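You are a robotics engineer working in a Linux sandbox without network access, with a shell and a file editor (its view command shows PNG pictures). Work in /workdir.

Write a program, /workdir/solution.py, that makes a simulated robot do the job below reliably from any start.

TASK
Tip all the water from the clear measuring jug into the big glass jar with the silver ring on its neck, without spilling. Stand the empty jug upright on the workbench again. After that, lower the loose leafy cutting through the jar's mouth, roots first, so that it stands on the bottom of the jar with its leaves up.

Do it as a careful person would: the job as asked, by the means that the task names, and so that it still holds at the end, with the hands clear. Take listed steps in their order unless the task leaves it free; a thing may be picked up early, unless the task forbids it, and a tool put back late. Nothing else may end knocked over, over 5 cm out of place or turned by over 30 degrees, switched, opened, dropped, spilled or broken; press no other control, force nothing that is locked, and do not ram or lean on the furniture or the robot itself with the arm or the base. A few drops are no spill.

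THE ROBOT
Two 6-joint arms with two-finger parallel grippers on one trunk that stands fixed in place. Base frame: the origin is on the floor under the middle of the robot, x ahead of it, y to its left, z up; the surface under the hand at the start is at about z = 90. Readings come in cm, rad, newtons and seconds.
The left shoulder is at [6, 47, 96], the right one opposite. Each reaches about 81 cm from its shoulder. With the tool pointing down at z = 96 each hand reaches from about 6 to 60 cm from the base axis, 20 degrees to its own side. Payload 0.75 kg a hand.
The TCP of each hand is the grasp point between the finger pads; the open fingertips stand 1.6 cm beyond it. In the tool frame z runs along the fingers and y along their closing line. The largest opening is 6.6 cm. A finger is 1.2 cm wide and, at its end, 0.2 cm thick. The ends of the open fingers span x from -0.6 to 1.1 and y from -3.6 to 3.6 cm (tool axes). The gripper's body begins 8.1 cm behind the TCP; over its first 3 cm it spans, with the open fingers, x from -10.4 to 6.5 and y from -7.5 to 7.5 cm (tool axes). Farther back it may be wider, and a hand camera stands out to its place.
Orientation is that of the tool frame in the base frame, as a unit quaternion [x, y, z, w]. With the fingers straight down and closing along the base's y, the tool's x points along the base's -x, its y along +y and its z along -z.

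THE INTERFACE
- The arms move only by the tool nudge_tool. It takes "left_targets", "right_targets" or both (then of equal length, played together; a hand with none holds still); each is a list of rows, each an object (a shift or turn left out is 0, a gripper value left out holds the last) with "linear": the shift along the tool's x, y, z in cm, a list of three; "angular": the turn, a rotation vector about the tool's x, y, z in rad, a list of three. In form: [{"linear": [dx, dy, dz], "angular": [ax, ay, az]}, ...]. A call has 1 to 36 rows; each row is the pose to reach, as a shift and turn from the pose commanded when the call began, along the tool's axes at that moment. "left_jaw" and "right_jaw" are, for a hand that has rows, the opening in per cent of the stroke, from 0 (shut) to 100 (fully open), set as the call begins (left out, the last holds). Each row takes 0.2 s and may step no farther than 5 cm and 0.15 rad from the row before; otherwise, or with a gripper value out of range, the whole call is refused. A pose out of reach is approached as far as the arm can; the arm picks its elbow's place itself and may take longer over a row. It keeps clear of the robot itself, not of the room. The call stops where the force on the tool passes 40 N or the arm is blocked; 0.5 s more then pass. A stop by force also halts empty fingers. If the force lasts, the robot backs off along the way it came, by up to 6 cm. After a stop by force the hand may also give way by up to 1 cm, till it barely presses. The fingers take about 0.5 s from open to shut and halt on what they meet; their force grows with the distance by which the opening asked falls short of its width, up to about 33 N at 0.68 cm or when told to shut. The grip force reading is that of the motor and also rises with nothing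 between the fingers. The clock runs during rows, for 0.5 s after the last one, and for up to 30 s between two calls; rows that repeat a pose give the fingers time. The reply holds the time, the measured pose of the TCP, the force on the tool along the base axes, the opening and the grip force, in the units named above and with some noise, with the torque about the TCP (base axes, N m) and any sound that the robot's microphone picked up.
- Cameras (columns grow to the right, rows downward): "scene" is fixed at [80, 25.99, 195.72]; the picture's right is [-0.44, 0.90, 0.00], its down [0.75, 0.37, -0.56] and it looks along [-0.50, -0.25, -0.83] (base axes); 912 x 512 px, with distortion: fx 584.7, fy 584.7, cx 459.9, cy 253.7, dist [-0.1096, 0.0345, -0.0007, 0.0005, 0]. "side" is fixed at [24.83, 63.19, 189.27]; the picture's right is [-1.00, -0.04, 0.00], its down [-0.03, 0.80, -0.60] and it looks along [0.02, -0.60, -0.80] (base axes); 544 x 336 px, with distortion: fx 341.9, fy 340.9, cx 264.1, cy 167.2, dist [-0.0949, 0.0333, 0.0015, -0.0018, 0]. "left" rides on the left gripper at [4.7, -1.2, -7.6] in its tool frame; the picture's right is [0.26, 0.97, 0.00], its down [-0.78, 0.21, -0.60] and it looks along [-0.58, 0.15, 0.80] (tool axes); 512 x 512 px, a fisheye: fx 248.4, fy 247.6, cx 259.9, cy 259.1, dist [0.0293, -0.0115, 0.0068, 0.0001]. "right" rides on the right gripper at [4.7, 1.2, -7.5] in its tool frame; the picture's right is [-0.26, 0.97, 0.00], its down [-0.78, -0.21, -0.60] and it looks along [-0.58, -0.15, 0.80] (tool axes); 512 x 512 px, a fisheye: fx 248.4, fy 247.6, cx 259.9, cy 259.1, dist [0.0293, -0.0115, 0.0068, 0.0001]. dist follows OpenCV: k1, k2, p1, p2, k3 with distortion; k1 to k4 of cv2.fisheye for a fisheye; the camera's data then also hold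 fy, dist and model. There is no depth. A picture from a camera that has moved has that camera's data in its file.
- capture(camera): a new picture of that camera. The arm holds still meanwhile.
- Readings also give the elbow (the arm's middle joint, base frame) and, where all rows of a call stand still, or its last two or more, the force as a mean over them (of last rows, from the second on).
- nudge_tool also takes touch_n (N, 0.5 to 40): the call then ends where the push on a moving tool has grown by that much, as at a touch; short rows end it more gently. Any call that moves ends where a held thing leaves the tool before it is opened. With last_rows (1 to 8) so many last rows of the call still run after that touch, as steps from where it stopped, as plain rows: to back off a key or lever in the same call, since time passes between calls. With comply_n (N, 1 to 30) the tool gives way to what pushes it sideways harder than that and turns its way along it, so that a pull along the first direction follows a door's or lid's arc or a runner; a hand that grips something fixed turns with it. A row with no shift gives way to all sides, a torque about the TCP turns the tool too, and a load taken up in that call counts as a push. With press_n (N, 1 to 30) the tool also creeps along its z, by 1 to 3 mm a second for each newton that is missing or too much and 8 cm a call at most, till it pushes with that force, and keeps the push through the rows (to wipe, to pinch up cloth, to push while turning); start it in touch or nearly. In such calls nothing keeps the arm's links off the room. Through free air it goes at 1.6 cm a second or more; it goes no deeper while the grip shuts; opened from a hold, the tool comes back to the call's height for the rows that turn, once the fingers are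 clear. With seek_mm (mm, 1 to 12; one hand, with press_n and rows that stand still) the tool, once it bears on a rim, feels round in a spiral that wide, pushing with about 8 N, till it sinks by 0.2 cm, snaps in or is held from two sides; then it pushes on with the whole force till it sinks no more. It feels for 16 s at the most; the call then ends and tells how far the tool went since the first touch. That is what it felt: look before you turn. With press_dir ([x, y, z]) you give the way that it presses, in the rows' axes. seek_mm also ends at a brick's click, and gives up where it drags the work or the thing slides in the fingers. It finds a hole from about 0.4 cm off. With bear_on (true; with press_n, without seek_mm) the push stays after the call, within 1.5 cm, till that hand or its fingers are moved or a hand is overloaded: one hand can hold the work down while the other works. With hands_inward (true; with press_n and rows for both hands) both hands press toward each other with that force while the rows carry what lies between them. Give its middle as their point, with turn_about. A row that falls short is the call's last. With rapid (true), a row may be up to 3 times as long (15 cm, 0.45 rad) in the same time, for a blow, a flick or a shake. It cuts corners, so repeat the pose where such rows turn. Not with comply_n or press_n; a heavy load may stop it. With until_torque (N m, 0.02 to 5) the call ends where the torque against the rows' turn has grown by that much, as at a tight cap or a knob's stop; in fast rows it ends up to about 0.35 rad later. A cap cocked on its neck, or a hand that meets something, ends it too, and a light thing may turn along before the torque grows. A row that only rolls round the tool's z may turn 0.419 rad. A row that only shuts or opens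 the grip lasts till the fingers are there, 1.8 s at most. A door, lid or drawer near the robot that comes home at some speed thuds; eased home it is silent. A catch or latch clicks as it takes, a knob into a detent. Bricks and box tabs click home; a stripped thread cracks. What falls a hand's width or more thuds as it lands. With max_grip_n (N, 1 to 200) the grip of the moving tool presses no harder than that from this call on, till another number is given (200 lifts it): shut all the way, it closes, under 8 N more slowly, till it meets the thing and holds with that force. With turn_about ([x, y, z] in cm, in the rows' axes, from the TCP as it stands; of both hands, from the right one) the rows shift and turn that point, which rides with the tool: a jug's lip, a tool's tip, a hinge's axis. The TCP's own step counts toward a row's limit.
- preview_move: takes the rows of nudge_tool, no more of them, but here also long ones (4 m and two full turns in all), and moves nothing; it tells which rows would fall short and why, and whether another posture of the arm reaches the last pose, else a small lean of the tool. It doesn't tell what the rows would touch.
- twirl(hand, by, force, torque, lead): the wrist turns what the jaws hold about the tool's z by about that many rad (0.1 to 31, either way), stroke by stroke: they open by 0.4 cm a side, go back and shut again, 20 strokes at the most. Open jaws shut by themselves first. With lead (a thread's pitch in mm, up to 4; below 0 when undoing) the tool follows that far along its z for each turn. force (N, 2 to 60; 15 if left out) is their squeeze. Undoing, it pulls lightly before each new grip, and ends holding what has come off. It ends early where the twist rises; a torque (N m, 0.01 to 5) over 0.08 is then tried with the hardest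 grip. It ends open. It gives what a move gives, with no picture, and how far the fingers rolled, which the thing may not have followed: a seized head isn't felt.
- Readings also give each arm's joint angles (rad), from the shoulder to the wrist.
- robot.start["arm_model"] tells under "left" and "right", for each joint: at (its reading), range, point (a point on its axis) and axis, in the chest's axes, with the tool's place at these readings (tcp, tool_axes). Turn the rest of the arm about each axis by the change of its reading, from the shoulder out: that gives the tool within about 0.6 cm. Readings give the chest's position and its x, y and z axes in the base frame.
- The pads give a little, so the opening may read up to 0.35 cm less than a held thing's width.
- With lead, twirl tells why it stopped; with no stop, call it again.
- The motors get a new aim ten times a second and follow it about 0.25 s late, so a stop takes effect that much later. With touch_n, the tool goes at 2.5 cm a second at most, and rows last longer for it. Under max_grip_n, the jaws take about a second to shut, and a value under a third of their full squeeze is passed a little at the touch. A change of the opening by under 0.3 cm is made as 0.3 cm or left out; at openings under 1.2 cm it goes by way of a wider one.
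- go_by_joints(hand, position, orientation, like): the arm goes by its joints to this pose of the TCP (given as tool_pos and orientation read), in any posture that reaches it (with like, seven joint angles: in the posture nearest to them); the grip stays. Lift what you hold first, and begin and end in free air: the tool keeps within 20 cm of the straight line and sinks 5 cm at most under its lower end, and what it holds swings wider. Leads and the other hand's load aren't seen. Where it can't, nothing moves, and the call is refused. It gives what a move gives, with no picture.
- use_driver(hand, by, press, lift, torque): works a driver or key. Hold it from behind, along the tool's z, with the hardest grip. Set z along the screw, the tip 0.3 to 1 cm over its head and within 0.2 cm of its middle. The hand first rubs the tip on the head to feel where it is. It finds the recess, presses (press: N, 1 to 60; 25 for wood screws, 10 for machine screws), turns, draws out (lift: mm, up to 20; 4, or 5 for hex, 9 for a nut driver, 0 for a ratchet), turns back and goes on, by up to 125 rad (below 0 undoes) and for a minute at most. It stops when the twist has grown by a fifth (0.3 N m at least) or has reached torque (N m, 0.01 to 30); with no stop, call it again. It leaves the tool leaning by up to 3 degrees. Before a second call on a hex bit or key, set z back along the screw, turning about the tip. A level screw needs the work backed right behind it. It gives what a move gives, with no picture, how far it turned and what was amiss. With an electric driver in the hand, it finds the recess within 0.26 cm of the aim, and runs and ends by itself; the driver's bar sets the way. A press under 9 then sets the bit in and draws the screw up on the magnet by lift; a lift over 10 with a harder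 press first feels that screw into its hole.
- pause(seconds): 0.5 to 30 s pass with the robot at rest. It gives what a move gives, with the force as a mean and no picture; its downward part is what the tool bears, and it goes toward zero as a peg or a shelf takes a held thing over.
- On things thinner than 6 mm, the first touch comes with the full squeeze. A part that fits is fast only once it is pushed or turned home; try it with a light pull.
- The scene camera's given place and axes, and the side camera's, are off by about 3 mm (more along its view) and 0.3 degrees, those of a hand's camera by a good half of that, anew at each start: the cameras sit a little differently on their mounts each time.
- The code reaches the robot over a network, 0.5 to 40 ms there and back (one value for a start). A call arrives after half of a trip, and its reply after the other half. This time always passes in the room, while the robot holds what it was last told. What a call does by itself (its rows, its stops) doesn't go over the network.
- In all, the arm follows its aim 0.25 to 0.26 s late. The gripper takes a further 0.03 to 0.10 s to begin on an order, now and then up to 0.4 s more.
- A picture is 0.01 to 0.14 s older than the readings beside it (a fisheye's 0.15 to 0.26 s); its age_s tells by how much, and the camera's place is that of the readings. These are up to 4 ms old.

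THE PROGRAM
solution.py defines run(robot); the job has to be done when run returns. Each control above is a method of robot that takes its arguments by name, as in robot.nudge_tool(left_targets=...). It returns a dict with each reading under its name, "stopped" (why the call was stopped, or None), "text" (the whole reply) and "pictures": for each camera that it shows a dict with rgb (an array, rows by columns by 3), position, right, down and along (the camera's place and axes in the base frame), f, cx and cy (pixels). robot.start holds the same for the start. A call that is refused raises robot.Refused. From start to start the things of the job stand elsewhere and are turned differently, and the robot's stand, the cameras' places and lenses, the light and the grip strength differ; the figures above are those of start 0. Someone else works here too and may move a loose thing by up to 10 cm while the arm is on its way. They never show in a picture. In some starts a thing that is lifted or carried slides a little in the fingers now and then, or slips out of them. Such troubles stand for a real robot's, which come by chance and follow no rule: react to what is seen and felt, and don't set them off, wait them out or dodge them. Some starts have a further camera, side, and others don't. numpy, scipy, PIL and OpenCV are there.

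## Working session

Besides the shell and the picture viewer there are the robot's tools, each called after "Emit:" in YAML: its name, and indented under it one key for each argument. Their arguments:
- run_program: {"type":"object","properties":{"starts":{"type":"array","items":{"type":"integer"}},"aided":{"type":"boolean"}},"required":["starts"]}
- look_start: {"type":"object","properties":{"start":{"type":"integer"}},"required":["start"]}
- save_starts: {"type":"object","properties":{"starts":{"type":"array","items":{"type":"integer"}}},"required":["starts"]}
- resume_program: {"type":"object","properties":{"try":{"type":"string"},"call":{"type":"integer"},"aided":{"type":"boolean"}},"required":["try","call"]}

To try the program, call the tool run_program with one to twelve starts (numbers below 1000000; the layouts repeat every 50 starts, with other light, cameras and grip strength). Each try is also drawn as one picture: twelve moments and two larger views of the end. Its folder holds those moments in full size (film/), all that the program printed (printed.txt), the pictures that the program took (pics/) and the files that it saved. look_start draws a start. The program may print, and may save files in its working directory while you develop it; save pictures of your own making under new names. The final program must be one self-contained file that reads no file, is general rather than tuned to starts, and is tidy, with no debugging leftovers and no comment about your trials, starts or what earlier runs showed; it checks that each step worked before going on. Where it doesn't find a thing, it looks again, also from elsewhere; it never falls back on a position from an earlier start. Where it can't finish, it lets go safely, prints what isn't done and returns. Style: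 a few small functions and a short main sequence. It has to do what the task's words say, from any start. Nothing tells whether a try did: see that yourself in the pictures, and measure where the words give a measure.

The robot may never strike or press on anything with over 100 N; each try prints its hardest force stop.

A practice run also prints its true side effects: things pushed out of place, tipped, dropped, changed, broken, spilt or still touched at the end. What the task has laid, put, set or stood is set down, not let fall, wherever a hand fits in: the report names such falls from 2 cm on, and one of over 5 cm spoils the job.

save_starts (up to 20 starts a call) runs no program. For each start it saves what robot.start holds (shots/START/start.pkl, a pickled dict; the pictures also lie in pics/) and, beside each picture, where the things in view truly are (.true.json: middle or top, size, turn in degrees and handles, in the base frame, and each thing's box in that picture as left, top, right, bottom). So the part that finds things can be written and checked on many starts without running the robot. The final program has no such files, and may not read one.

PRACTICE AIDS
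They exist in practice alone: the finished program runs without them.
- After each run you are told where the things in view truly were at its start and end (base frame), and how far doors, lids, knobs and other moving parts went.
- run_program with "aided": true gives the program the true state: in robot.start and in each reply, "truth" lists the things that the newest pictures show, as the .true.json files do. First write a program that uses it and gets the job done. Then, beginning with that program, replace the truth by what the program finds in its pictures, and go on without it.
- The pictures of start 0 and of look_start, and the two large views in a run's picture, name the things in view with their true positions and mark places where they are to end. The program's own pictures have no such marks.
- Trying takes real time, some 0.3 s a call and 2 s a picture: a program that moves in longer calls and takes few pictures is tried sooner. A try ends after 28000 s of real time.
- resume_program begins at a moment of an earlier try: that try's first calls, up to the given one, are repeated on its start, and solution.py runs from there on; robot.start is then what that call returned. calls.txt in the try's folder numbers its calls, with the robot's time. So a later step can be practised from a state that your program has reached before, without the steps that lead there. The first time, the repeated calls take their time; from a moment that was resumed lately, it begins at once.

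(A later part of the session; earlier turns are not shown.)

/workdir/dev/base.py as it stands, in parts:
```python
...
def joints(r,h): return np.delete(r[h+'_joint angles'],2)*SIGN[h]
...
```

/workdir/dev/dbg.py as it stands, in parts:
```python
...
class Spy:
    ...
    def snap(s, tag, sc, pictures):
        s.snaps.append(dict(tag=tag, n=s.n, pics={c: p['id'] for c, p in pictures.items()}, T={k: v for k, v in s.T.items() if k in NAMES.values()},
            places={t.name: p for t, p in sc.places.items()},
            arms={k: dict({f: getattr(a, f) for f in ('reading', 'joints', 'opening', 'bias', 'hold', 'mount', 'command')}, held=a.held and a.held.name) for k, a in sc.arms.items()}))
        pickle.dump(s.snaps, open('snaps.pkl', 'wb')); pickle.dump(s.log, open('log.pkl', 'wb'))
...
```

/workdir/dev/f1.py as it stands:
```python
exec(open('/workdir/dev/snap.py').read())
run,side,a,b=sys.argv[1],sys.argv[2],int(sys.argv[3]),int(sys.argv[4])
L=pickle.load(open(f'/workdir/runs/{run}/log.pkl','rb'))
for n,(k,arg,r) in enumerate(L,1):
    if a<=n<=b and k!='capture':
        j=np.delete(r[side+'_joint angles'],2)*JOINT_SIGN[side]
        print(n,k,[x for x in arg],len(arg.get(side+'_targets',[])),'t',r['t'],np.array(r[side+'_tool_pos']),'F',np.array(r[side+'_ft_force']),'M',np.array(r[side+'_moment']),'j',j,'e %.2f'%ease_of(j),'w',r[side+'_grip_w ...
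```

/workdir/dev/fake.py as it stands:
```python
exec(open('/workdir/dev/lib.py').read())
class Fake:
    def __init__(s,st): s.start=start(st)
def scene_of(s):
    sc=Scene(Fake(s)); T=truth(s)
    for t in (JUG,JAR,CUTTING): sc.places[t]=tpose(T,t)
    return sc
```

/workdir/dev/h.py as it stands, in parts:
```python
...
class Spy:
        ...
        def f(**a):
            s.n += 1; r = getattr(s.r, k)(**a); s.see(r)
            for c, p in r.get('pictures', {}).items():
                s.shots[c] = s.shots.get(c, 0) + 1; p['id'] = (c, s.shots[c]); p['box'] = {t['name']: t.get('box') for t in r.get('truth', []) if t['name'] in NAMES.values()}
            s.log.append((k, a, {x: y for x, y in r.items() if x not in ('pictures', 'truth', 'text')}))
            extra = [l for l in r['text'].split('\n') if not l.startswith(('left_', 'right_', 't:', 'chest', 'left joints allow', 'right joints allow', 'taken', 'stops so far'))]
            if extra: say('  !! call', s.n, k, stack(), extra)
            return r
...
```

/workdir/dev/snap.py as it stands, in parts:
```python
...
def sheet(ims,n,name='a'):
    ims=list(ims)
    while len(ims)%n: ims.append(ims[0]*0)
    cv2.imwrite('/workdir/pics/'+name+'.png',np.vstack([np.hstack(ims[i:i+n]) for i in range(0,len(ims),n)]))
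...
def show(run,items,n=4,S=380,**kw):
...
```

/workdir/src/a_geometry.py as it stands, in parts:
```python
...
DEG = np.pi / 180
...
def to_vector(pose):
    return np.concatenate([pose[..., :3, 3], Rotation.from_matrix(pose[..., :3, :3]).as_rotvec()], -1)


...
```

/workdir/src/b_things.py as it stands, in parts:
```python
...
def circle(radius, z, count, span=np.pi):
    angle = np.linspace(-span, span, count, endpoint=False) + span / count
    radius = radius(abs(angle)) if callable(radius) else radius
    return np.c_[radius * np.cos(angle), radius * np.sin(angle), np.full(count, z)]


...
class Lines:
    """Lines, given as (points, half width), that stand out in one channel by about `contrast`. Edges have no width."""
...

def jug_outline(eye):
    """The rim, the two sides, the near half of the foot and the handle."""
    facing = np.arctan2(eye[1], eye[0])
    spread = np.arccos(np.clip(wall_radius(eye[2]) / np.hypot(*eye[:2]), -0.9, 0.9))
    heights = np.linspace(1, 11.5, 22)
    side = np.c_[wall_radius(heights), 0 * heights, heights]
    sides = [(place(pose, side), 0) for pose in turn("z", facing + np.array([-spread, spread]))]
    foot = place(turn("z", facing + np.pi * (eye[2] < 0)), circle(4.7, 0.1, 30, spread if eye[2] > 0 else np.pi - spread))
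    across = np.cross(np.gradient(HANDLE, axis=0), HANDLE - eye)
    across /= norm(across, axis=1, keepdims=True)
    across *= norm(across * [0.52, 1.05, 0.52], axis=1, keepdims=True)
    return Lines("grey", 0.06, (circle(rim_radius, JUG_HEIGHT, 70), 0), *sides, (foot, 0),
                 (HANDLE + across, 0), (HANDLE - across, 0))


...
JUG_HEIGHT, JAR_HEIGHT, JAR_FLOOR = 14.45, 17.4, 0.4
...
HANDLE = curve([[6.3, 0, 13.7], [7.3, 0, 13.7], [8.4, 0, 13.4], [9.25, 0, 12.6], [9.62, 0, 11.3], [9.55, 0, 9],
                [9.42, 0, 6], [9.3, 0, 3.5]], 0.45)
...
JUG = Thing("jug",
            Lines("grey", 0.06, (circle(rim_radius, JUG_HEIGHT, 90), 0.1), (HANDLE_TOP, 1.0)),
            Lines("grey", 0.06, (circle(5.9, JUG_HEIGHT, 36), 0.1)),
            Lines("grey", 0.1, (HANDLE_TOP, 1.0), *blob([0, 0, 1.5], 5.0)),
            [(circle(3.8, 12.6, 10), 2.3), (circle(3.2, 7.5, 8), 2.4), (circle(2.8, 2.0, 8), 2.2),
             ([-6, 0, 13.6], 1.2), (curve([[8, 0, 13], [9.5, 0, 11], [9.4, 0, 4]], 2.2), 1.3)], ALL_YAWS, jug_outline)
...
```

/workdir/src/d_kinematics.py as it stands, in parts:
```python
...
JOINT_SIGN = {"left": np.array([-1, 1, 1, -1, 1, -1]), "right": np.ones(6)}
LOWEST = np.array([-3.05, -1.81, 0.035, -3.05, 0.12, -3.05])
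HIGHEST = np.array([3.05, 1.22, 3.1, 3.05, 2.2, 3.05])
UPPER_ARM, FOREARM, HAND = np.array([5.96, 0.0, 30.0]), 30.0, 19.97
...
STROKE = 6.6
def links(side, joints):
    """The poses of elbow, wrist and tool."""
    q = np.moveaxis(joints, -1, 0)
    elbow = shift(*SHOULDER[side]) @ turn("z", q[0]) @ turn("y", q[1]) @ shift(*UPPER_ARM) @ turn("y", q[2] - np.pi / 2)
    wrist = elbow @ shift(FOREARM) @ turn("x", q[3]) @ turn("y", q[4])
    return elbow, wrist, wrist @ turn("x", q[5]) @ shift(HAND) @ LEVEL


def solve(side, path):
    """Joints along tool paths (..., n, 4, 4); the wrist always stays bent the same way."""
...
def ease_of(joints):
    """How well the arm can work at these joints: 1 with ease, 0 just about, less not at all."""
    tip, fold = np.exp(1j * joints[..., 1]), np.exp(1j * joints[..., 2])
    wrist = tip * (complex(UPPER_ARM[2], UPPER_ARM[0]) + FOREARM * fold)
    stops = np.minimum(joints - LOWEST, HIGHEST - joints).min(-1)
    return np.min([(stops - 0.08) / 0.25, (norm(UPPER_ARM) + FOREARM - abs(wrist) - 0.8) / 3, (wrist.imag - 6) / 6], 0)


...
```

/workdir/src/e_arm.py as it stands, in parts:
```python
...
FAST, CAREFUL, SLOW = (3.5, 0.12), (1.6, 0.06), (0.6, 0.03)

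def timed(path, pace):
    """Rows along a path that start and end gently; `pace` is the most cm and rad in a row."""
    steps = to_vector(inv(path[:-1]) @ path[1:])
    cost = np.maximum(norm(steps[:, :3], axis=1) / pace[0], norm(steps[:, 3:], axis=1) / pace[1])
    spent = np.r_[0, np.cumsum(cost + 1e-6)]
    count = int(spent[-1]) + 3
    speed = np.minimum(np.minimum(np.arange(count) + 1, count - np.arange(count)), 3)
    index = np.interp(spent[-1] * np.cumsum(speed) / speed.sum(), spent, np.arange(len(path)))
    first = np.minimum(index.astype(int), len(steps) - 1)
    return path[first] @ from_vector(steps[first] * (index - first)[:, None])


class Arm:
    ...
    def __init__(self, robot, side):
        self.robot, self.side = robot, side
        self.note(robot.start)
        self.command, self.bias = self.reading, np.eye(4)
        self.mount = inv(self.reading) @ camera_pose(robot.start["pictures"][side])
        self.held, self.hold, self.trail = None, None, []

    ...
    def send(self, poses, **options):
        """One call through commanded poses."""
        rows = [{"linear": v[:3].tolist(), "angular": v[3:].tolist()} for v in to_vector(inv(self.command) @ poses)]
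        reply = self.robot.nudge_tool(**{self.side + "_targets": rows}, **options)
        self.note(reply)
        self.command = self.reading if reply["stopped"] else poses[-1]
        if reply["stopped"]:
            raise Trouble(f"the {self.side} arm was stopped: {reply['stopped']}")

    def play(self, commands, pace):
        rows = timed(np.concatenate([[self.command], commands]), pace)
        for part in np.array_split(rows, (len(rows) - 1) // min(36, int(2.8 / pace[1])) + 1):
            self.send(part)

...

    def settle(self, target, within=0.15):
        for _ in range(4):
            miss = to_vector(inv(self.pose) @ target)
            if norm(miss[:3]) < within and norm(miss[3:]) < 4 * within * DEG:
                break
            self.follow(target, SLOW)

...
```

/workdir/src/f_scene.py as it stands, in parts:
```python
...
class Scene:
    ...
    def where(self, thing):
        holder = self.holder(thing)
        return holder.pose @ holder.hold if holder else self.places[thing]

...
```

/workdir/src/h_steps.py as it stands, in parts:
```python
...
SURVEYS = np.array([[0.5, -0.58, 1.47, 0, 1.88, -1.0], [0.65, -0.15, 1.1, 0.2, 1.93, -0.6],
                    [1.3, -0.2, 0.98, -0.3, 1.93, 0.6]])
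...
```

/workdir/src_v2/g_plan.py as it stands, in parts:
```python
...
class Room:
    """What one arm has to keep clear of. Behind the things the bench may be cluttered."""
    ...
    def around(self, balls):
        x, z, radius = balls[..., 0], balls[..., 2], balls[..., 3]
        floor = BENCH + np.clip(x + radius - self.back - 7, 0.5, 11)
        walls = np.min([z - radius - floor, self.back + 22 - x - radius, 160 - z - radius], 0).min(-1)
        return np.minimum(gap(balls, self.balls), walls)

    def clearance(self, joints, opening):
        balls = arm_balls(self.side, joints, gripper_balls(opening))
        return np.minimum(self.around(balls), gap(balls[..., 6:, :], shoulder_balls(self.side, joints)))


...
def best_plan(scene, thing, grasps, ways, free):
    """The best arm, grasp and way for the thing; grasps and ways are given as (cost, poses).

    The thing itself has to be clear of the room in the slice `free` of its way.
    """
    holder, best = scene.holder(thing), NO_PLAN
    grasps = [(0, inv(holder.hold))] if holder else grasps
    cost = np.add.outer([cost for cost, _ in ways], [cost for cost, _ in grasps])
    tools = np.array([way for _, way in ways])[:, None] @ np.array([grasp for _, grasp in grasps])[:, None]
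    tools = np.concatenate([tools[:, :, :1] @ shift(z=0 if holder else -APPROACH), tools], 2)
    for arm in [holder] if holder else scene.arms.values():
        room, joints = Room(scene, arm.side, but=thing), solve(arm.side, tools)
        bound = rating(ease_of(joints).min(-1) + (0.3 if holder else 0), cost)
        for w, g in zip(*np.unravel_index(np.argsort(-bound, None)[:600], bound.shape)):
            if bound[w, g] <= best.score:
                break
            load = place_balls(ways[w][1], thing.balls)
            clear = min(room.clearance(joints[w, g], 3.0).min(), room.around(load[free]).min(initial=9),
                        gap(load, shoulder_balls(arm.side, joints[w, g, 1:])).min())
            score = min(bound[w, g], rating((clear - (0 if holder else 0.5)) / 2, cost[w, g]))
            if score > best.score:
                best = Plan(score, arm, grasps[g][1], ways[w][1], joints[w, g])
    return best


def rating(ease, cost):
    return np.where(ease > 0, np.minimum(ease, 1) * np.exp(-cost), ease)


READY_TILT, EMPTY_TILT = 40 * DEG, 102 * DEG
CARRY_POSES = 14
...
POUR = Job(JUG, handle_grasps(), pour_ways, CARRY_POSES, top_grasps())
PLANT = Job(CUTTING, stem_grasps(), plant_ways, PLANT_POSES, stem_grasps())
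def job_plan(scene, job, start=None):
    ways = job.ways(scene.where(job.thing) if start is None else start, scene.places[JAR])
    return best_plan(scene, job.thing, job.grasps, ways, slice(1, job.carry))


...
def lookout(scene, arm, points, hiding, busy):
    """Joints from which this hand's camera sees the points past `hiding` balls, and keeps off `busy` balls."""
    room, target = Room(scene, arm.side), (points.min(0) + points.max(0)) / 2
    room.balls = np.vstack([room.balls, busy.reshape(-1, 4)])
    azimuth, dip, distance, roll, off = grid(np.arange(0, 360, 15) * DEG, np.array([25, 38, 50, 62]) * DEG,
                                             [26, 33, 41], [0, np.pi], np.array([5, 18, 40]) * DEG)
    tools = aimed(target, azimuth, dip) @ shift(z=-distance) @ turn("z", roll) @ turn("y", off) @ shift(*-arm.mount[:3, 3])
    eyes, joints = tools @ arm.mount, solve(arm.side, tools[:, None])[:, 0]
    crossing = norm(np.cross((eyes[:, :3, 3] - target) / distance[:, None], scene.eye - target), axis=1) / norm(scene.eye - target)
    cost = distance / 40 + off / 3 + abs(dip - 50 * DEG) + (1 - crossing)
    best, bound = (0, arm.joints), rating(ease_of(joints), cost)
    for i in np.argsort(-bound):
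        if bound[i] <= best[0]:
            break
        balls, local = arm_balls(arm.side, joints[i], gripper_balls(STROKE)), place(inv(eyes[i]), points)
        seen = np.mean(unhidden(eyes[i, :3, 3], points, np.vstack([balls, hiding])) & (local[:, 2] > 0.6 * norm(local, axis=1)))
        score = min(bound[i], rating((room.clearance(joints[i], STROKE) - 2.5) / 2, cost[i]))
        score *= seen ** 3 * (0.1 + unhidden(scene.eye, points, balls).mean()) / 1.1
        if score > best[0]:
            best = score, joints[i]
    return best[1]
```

View /workdir/pics/a.png

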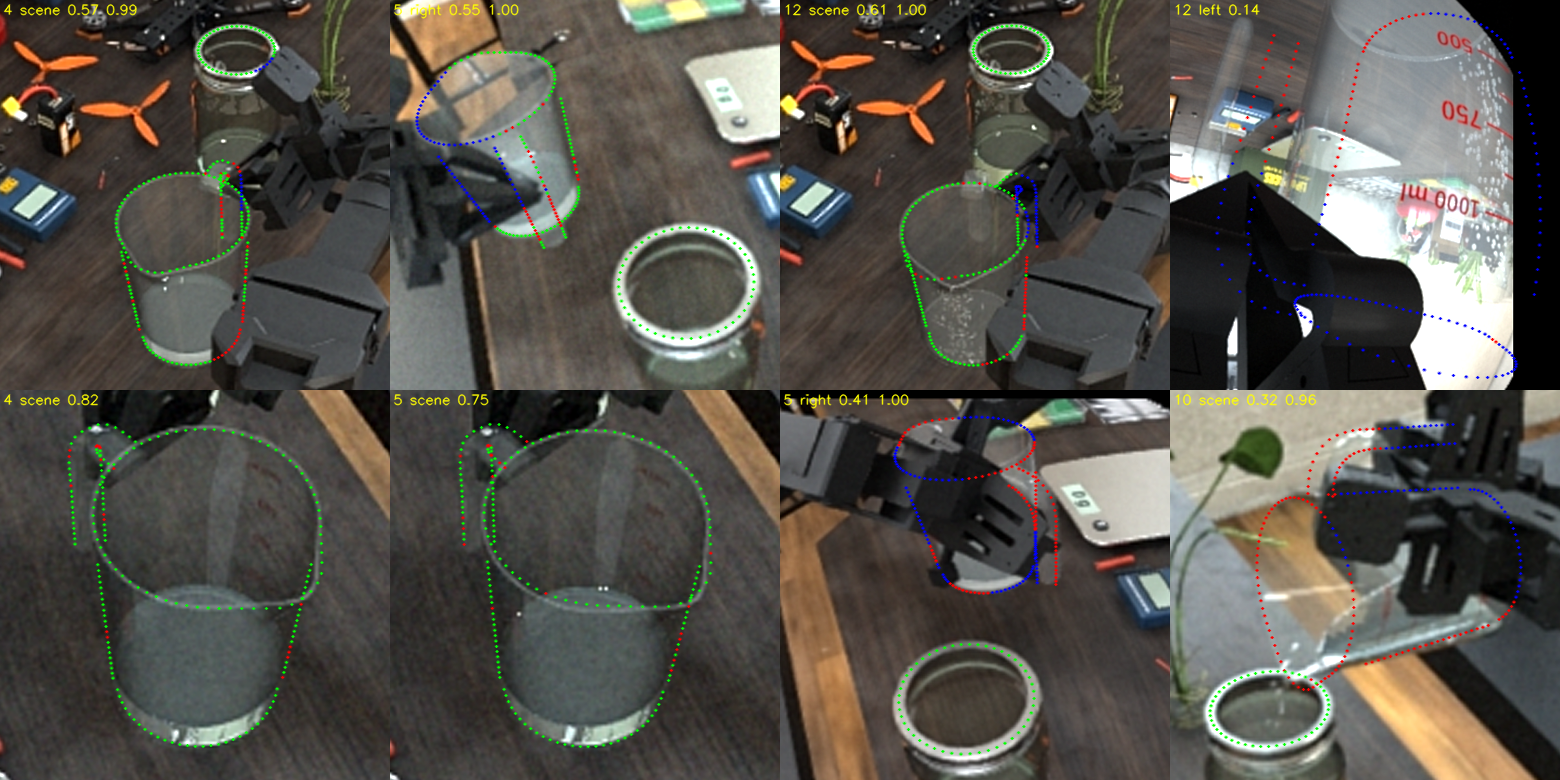

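```bash
cd /workdir; cat > dev/v11.py <<'E'
exec(open('/workdir/dev/snap.py').read())
I=show('012_start3',[(i,JUG,'l') for i in (4,8,11,12)],S=390,gain=1.2,full=True)+show('013_start0',[(i,JUG,'l') for i in (4,8,11,12)],S=390,gain=1.2,full=True)
sheet(I,4)
E
python dev/v11.py; python dev/f1.py 012_start3 left 70 82 | cut -c1-200
```

```text
72 nudge_tool ['left_targets'] 22 t 102.9 [ 35.08  -4.05 126.43] F [-18.3  14.3 -11.6] M [ 0.15 -0.22  0.18] j [-0.74  0.42  0.97 -1.49  1.12 -0.19] e 1.24 w 0.92 32.3
73 nudge_tool ['left_targets'] 21 t 107.7 [ 38.98  -2.79 127.05] F [-20.9  14.9 -11.3] M [ 0.15 -0.21  0.24] j [-0.68  0.49  0.92 -1.65  1.15 -0.3 ] e 1.03 w 0.92 33.0
74 pause ['seconds'] 0 t 108.7 [ 38.99  -2.78 127.08] F [-19.4  14.6 -11.2] M [ 0.19 -0.21  0.22] j [-0.68  0.49  0.92 -1.65  1.15 -0.3 ] e 1.03 w 0.92 33.0
78 pause ['seconds'] 0 t 113.3 [ 39.02  -2.78 127.13] F [-12.    8.1  -6. ] M [ 0.18 -0.19  0.19] j [-0.68  0.5   0.91 -1.65  1.15 -0.3 ] e 1.02 w 0.92 32.5
79 nudge_tool ['left_targets'] 27 t 119.2 [ 16.52 -10.11 109.94] F [  4.3 -15.7   4.2] M [ 0.33  0.23 -0.04] j [-1.37  0.2   1.48 -0.13  0.5  -0.17] e 1.20 w 0.82 33.5
80 nudge_tool ['left_targets'] 27 t 125.2 [ 30.89  12.05 106.95] F [-4.  15.  -6.9] M [-0.32 -0.07 -0.25] j [-1.34  0.08  1.72  0.98  1.33 -1.74] e 3.17 w 0.8 33.4
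81 nudge_tool ['left_targets'] 6 t 127.3 [ 31.3   11.53 102.86] F [-0.7  5.2 -1.6] M [-0.21  0.05 -0.29] j [-1.33  0.15  1.78  1.02  1.28 -1.85] e 3.38 w 0.0 25.9
82 pause ['seconds'] 0 t 128.4 [ 31.3   11.52 102.87] F [ 0.   4.6 -0.8] M [-0.2   0.03 -0.27] j [-1.33  0.15  1.78  1.02  1.28 -1.85] e 3.38 w 0.0 25.8
```

View /workdir/pics/a.png

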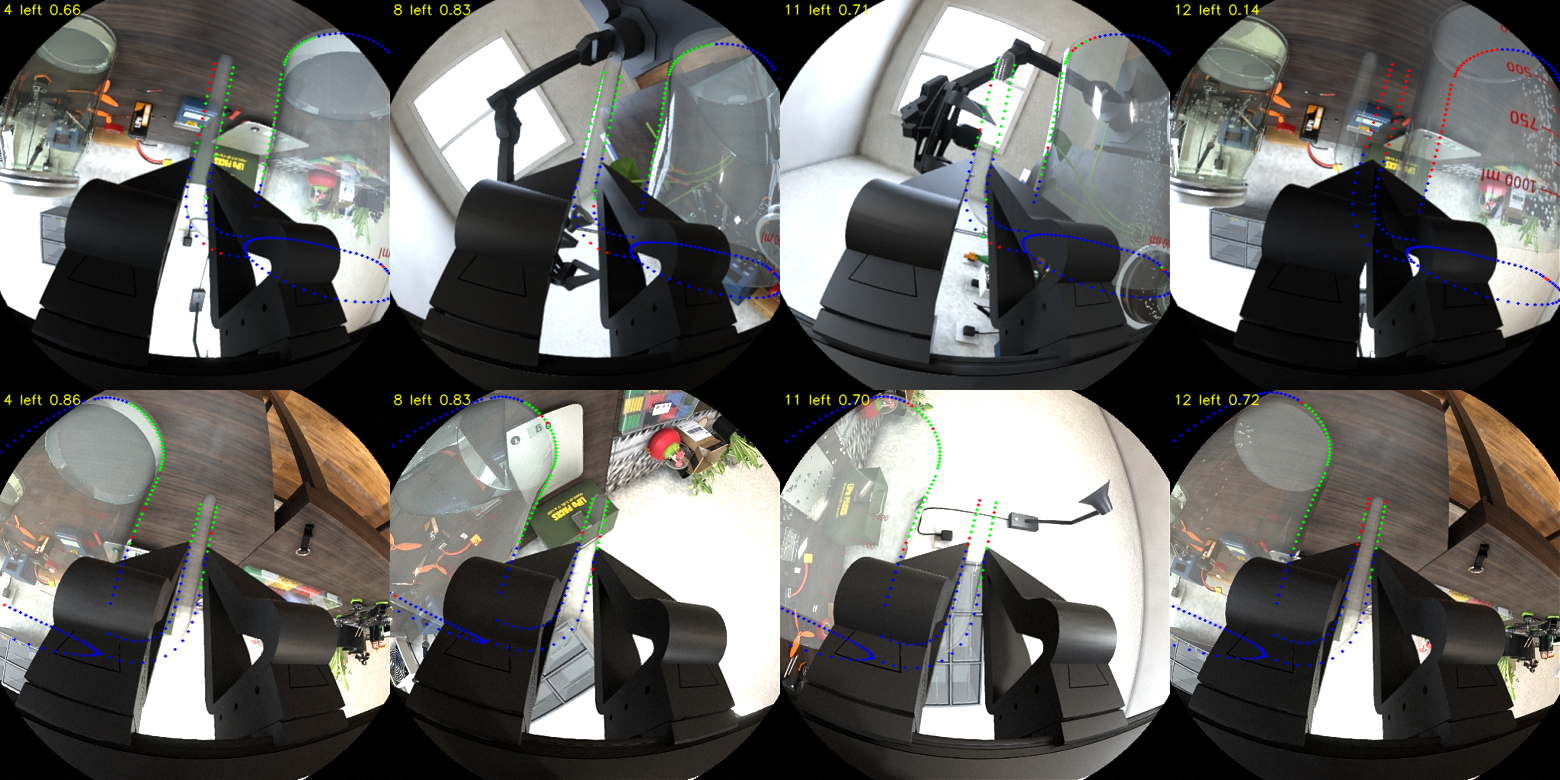

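```bash
cd /workdir; cat > dev/sub.py <<'E'
def sub(p,a,b):
    p='/workdir/src/'+[f for f in __import__('os').listdir('/workdir/src') if f.startswith(p)][0]
    s=open(p).read(); assert s.count(a)==1,(p,a,s.count(a)); open(p,'w').write(s.replace(a,b))
E
python - <<'E'
exec(open('dev/sub.py').read())
sub('b','''    across = np.cross(np.gradient(HANDLE, axis=0), HANDLE - eye)
    across /= norm(across, axis=1, keepdims=True)
    across *= norm(across * [0.52, 1.05, 0.52], axis=1, keepdims=True)
    return Lines("grey", 0.06, (circle(rim_radius, JUG_HEIGHT, 70), 0), *sides, (foot, 0),
                 (HANDLE + across, 0), (HANDLE - across, 0))
''','''    return Lines("grey", 0.06, *rod_edges(circle(rim_radius, JUG_HEIGHT, 48), 0.22, eye), *sides, (foot, 0),
                 *rod_edges(HANDLE, [0.52, 1.05, 0.52], eye))
''')
sub('b','''def jug_outline(''','''def rod_edges(points, radii, eye):
    across = np.cross(np.gradient(points, axis=0), points - eye)
    across *= norm(across * radii, axis=1, keepdims=True) / np.sum(across ** 2, 1, keepdims=True)
    return (points + across, 0), (points - across, 0)


def jug_outline(''')
E
export OMP_NUM_THREADS=1 OPENBLAS_NUM_THREADS=1; time python dev/ev.py 012 013
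```

```text
jug standing  36 xy [0.16 0.29 0.35] z [-0.29 -0.03  0.08] sup [0.51 0.57 0.83] [0.08 0.19 0.7 ] [0.63 0.72 0.86] t 2.0
jug held  34 xy [0.26 0.97 1.56] z [-0.85  0.03  0.56] sup [0.1  0.68 0.83] [0.09 0.29 0.72] [0.58 0.63 0.83] t 1.5
jug held near 36 xy [0.28 0.57 0.88] z [-0.77 -0.08  0.5 ] sup [0.5  0.68 0.81] [0.51 0.54 0.69] [0.36 0.51 0.73] t 1.6
cutting standing  33 xy [ 0.2   0.43 11.81] z [-0.41 -0.08  0.18] sup [0.03 0.7  1.  ] [0.5  0.54 0.73] [0.48 0.68 0.92] t 1.4
cutting held  15 xy [0.29 0.53 0.95] z [-0.46 -0.09  0.15] sup [0.96 0.97 1.  ] [0.54 0.6  0.85] [0.74 0.78 0.86] t 1.2
cutting held near 37 xy [0.24 0.41 0.52] z [-1.08 -0.25  0.22] sup [0.72 0.89 1.  ] [0.51 0.7  0.97] [0.61 0.77 0.84] t 1.3
013_start1 10 jug True tilt 73 err [-0.19  0.86  0.07] rot [ 1. -1.  3.] 0.83*0.2 0.76*0.8 0.51*0.6 J 0.00*0.2 0.69*1.0 0.95*1.0
013_start9 11 jug True tilt 107 err [ 0.65 -0.3   0.15] rot [ 2. -1.  2.] 0.82*0.2 0.55*0.8 0.94*0.4 J 0.00*0.0 0.93*1.0 0.97*0.6
013_start0 11 jug True tilt 104 err [-0.64 -0.19 -0.2 ] rot [-1.  2. -1.] 0.70*0.2 0.51*0.3 0.77*0.9 J 0.00*0.0 1.00*0.5 0.99*1.0
013_start9 8 jug True tilt 53 err [-0.34  0.5  -0.13] rot [-1. -2. -1.] 0.88*0.3 0.74*0.7 0.56*0.4 J 0.00*0.0 1.00*1.0 0.93*1.0
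013_start29 12 jug True tilt 58 err [ 0.34 -0.42  0.5 ] rot [-1.  3. -1.] 0.74*0.3 0.61*0.8 0.84*0.8 J 0.00*0.2 0.98*1.0 0.81*1.0
013_start1 24 cutting True tilt 2 err [-0.41 -0.32 -0.12] rot [-1. -2.  1.] 0.82*0.4 0.51*0.9 0.77*0.9 J 0.88*1.0 0.87*0.8 1.00*1.0
real	2m46.228s
user	4m41.472s
sys	0m13.654s
```

```bash
cd /workdir; python - <<'E'
exec(open('dev/sub.py').read())
# kinematics
sub('d','''(norm(UPPER_ARM) + FOREARM - abs(wrist) - 0.8) / 3,''','''(joints[..., 2] - 0.65) / 0.55,''')
sub('d','''    """How well the arm can work at these joints: 1 with ease, 0 just about, less not at all."""
''','''    """How well the arm can work at these joints: 1 with ease, 0 just about, less not at all.

    An arm that is nearly straight is avoided, as its friction then reads as a great force.
    """
''')
sub('d',"np.array([-3.05, -1.81, 0.035, -3.05, 0.12, -3.05])","np.array([-3.05, -1.81, 0.035, -2.95, 0.17, -2.95])")
sub('d',"np.array([3.05, 1.22, 3.1, 3.05, 2.2, 3.05])","np.array([3.05, 1.22, 3.1, 2.95, 2.2, 2.95])")
# arm
sub('e','''def timed(path, pace):
    """Rows along a path that start and end gently; `pace` is the most cm and rad in a row."""
    steps = to_vector(inv(path[:-1]) @ path[1:])
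    cost = np.maximum(norm(steps[:, :3], axis=1) / pace[0], norm(steps[:, 3:], axis=1) / pace[1])
''','''def timed(side, path, pace):
    """Rows along a path that start and end gently; `pace` is the most cm and rad in a row.

    The straighter the arm, the more slowly its elbow moves.
    """
    steps, fold = to_vector(inv(path[:-1]) @ path[1:]), solve(side, path)[:, 2]
    elbow = abs(np.diff(fold)) / np.clip(np.minimum(fold[:-1], fold[1:]) - 0.65, 0.15, 1) / FAST[1]
    cost = np.max([norm(steps[:, :3], axis=1) / pace[0], norm(steps[:, 3:], axis=1) / pace[1], elbow], 0)
''')
sub('e',"self.held, self.hold, self.trail = None, None, []","self.held, self.hold, self.trail, self.slipped, self.haste = None, None, [], False, 1.0")
sub('e','''        if reply["stopped"]:
            raise''','''        if reply["stopped"]:
            self.slipped = "left the tool" in reply["stopped"]
            self.haste = self.haste if self.slipped else 0.5
            raise''')
sub('e',"rows = timed(np.concatenate([[self.command], commands]), pace)","rows = timed(self.side, np.concatenate([[self.command], commands]), self.haste * np.array(pace))")
sub('e','''    def settle(self, target, within=0.15):
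        for _ in range(4):''','''    def settle(self, target, within=0.2):
        for _ in range(5):''')
# plan
sub('g','''            score = min(bound[w, g], rating((clear - (0 if holder else 0.5)) / 2, cost[w, g]))
''','''            score = bound[w, g] * min((clear + (0.5 if holder else 0)) / 2.5, 1)
''')
sub('g','''        bound = rating(ease_of(joints).min(-1) + (0.3 if holder else 0), cost)
''','''        bound = np.minimum(ease_of(joints).min(-1) + (0.2 if holder else 0), 1) * np.exp(-cost)
''')
sub('g','''def rating(ease, cost):
    return np.where(ease > 0, np.minimum(ease, 1) * np.exp(-cost), ease)


''','')
sub('g',"best, bound = (0, arm.joints), rating(ease_of(joints), cost)","best, bound = (0, arm.joints), np.minimum(ease_of(joints), 1) * np.exp(-cost)")
sub('g',"score = min(bound[i], rating((room.clearance(joints[i], STROKE) - 2.5) / 2, cost[i]))","score = bound[i] * min((room.clearance(joints[i], STROKE) - 2.5) / 2, 1)")
E
cat > dev/p9.py <<'E'
exec(open('/workdir/dev/fake.py').read())
def parked(sc):
    for a in sc.arms.values():
        a.joints=SURVEYS[0]*JOINT_SIGN[a.side]; a.reading=links(a.side,a.joints)[2]
    return sc
def desc(sc,job,p):
    if not p.score: return 'NONE'
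    return f'{p.score:.2f} {p.arm.side[0]} {"B" if p.grasp[0,3]<-5 else ""}dip {-np.arcsin(p.grasp[2,2])/DEG:.0f} e {ease_of(p.joints).min():.1f} fold {p.joints[:,2].min():.2f} j5 {p.joints[:,4].min():.1f} cl {Room(sc,p.arm.side,job.thing).clearance(p.joints,3).min():.1f}'
if __name__=='__main__':
  for s in range(30):
    sc=parked(scene_of(s)); print(s,' | '.join(desc(sc,job,job_plan(sc,job)) for job in (POUR,PLANT)))
E
python dev/p9.py
```

```text
0 0.14 l dip 55 e 0.2 fold 0.88 j5 0.8 cl 6.1 | 0.13 r Bdip 5 e 0.7 fold 1.22 j5 0.5 cl 4.6
1 0.19 l dip 5 e 0.2 fold 0.78 j5 0.4 cl 2.9 | 0.27 r dip 2 e 0.8 fold 1.13 j5 0.4 cl 1.4
2 0.80 l dip 45 e 1.1 fold 1.28 j5 0.6 cl 6.8 | 0.35 r dip 2 e 1.0 fold 1.19 j5 0.6 cl 1.3
3 0.44 l dip 35 e 0.5 fold 0.94 j5 0.5 cl 7.3 | 0.29 r dip 2 e 1.1 fold 1.26 j5 0.7 cl 1.5
4 0.76 l dip 35 e 0.9 fold 1.13 j5 0.6 cl 7.3 | 0.36 r dip 2 e 1.1 fold 1.24 j5 0.6 cl 1.4
5 0.87 l dip 15 e 1.0 fold 1.21 j5 0.7 cl 4.4 | 0.32 r dip 2 e 1.0 fold 1.18 j5 0.8 cl 1.1
6 0.41 l dip 45 e 0.7 fold 1.05 j5 0.8 cl 1.8 | 0.40 r dip 12 e 1.0 fold 1.20 j5 0.5 cl 2.1
7 0.79 l dip 5 e 1.0 fold 1.21 j5 0.6 cl 2.9 | 0.14 r Bdip 20 e 0.9 fold 1.13 j5 0.5 cl 4.6
8 0.35 l dip 45 e 0.4 fold 0.96 j5 0.7 cl 6.8 | 0.36 r dip 22 e 1.0 fold 1.20 j5 0.8 cl 2.6
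9 0.78 l dip 45 e 1.6 fold 1.54 j5 0.7 cl 6.8 | 0.05 l Bdip 35 e 0.3 fold 0.80 j5 0.7 cl 4.6
10 0.64 l dip 55 e 0.9 fold 1.12 j5 0.6 cl 6.4 | 0.17 r dip 2 e 0.5 fold 0.92 j5 0.5 cl 1.2
11 0.75 l dip 45 e 1.3 fold 1.34 j5 0.7 cl 6.8 | 0.31 r dip 2 e 1.0 fold 1.19 j5 0.6 cl 1.5
12 0.47 l dip 5 e 0.6 fold 0.97 j5 0.6 cl 2.9 | 0.27 r dip 2 e 0.8 fold 1.11 j5 0.6 cl 1.3
13 0.58 l dip 45 e 0.7 fold 1.05 j5 0.7 cl 6.8 | 0.11 r Bdip 5 e 0.7 fold 1.19 j5 0.7 cl 4.7
14 0.70 l dip 55 e 0.9 fold 1.26 j5 0.7 cl 6.4 | 0.15 r Bdip 20 e 0.9 fold 1.21 j5 0.5 cl 4.6
15 0.48 l dip 35 e 0.5 fold 1.09 j5 0.4 cl 4.0 | 0.29 r dip 2 e 0.8 fold 1.10 j5 0.5 cl 1.3
16 0.66 r dip 35 e 0.9 fold 1.21 j5 0.5 cl 2.1 | 0.42 r dip 22 e 1.0 fold 1.22 j5 0.9 cl 2.6
17 0.82 l dip 35 e 1.0 fold 1.60 j5 0.5 cl 3.5 | 0.24 r dip 2 e 0.9 fold 1.15 j5 0.6 cl 1.0
18 0.74 l dip 55 e 1.2 fold 1.29 j5 0.6 cl 6.4 | 0.33 r dip 2 e 1.0 fold 1.18 j5 0.6 cl 1.3
19 0.49 l dip 35 e 0.6 fold 0.99 j5 0.5 cl 4.1 | 0.18 l dip 2 e 0.5 fold 0.93 j5 0.4 cl 1.3
20 0.73 l dip 45 e 0.9 fold 1.22 j5 0.6 cl 6.8 | 0.22 r dip 2 e 0.7 fold 1.01 j5 0.5 cl 1.3
21 0.85 l dip 15 e 1.1 fold 1.26 j5 0.7 cl 4.4 | 0.29 l dip 2 e 0.8 fold 1.08 j5 0.6 cl 1.1
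22 0.77 l dip 5 e 1.0 fold 1.19 j5 0.6 cl 2.9 | 0.27 r dip 2 e 1.0 fold 1.18 j5 0.7 cl 1.2
23 0.61 l dip 45 e 1.0 fold 1.19 j5 0.7 cl 2.4 | 0.39 r dip 12 e 1.0 fold 1.25 j5 0.5 cl 2.0
24 0.65 l dip 45 e 0.8 fold 1.11 j5 0.6 cl 6.8 | 0.13 r dip 2 e 0.4 fold 0.86 j5 0.4 cl 1.3
25 0.80 l dip 45 e 1.1 fold 1.24 j5 0.6 cl 6.8 | 0.31 r dip 12 e 1.0 fold 1.20 j5 0.5 cl 2.0
26 NONE | 0.05 r dip 2 e 0.1 fold 0.73 j5 0.3 cl 1.5
27 0.84 l dip 45 e 1.0 fold 1.27 j5 0.6 cl 6.8 | 0.36 r dip 2 e 1.2 fold 1.29 j5 0.7 cl 1.2
28 0.83 l dip 35 e 1.1 fold 1.45 j5 0.5 cl 5.2 | 0.23 l dip 2 e 0.6 fold 0.97 j5 0.4 cl 1.2
29 NONE | 0.38 r dip 2 e 1.0 fold 1.22 j5 0.8 cl 1.2
```

```bash
cd /workdir; python - <<'E'
exec(open('dev/sub.py').read())
sub('g',"room.around(load[free]).min(initial=9),","room.around(load[free]).min(initial=9) + 1,")
sub('g',"score = bound[w, g] * min((clear + (0.5 if holder else 0)) / 2.5, 1)","score = bound[w, g] * min((clear - (-0.5 if holder else 0.5)) / 2, 1)")
E
python dev/p9.py | awk -F'|' '{print substr($1,1,8) $2}' | paste - -
```

```text
0 0.14 l 0.22 r Bdip 5 e 0.7 fold 1.22 j5 0.5 cl 4.6	1 0.19 l 0.34 r dip 12 e 0.5 fold 0.93 j5 0.4 cl 2.3
2 0.80 l 0.47 r dip 12 e 0.8 fold 1.07 j5 0.5 cl 2.0	3 0.47 l 0.49 r dip 12 e 0.9 fold 1.12 j5 0.5 cl 2.3
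4 0.76 l 0.52 r dip 12 e 0.8 fold 1.11 j5 0.5 cl 2.1	5 0.87 l 0.52 r dip 12 e 0.9 fold 1.12 j5 0.5 cl 2.0
6 0.37 l 0.65 r dip 12 e 1.0 fold 1.20 j5 0.5 cl 2.1	7 0.79 l 0.25 r Bdip 20 e 0.9 fold 1.13 j5 0.5 cl 4.6
8 0.35 l 0.66 r dip 22 e 1.0 fold 1.20 j5 0.8 cl 2.6	9 0.78 l 0.09 l Bdip 35 e 0.3 fold 0.80 j5 0.7 cl 4.6
10 0.64  0.12 r dip 2 e 0.5 fold 0.92 j5 0.5 cl 1.2	11 0.75  0.43 r dip 12 e 0.7 fold 1.04 j5 0.4 cl 2.2
12 0.47  0.35 r dip 12 e 0.6 fold 0.95 j5 0.4 cl 2.2	13 0.64  0.19 r Bdip 5 e 0.7 fold 1.19 j5 0.7 cl 4.7
14 0.70  0.27 r Bdip 20 e 0.9 fold 1.21 j5 0.5 cl 4.6	15 0.48  0.33 r dip 12 e 0.5 fold 0.95 j5 0.4 cl 2.1
16 0.63  0.74 r dip 22 e 1.0 fold 1.22 j5 0.9 cl 2.6	17 0.82  0.35 r dip 12 e 0.6 fold 0.99 j5 0.4 cl 2.0
18 0.74  0.45 r dip 12 e 0.7 fold 1.02 j5 0.4 cl 2.0	19 0.49  0.19 r Bdip 20 e 0.6 fold 1.00 j5 0.5 cl 4.6
20 0.73  0.23 r dip 2 e 0.7 fold 1.02 j5 0.5 cl 1.6	21 0.85  0.35 l dip 12 e 0.6 fold 0.97 j5 0.4 cl 2.0
22 0.77  0.40 r dip 12 e 0.8 fold 1.08 j5 0.4 cl 2.0	23 0.77  0.62 r dip 12 e 1.0 fold 1.25 j5 0.5 cl 2.0
24 0.65  0.14 r dip 2 e 0.5 fold 0.90 j5 0.4 cl 1.5	25 0.80  0.49 r dip 12 e 1.0 fold 1.20 j5 0.5 cl 2.0
26 NONE  0.05 r dip 2 e 0.1 fold 0.73 j5 0.3 cl 1.5	27 0.84  0.59 r dip 12 e 0.9 fold 1.16 j5 0.5 cl 2.0
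28 0.83  0.19 r dip 12 e 0.3 fold 0.82 j5 0.4 cl 2.0	29 NONE  0.62 r dip 12 e 0.9 fold 1.14 j5 0.5 cl 2.1
```

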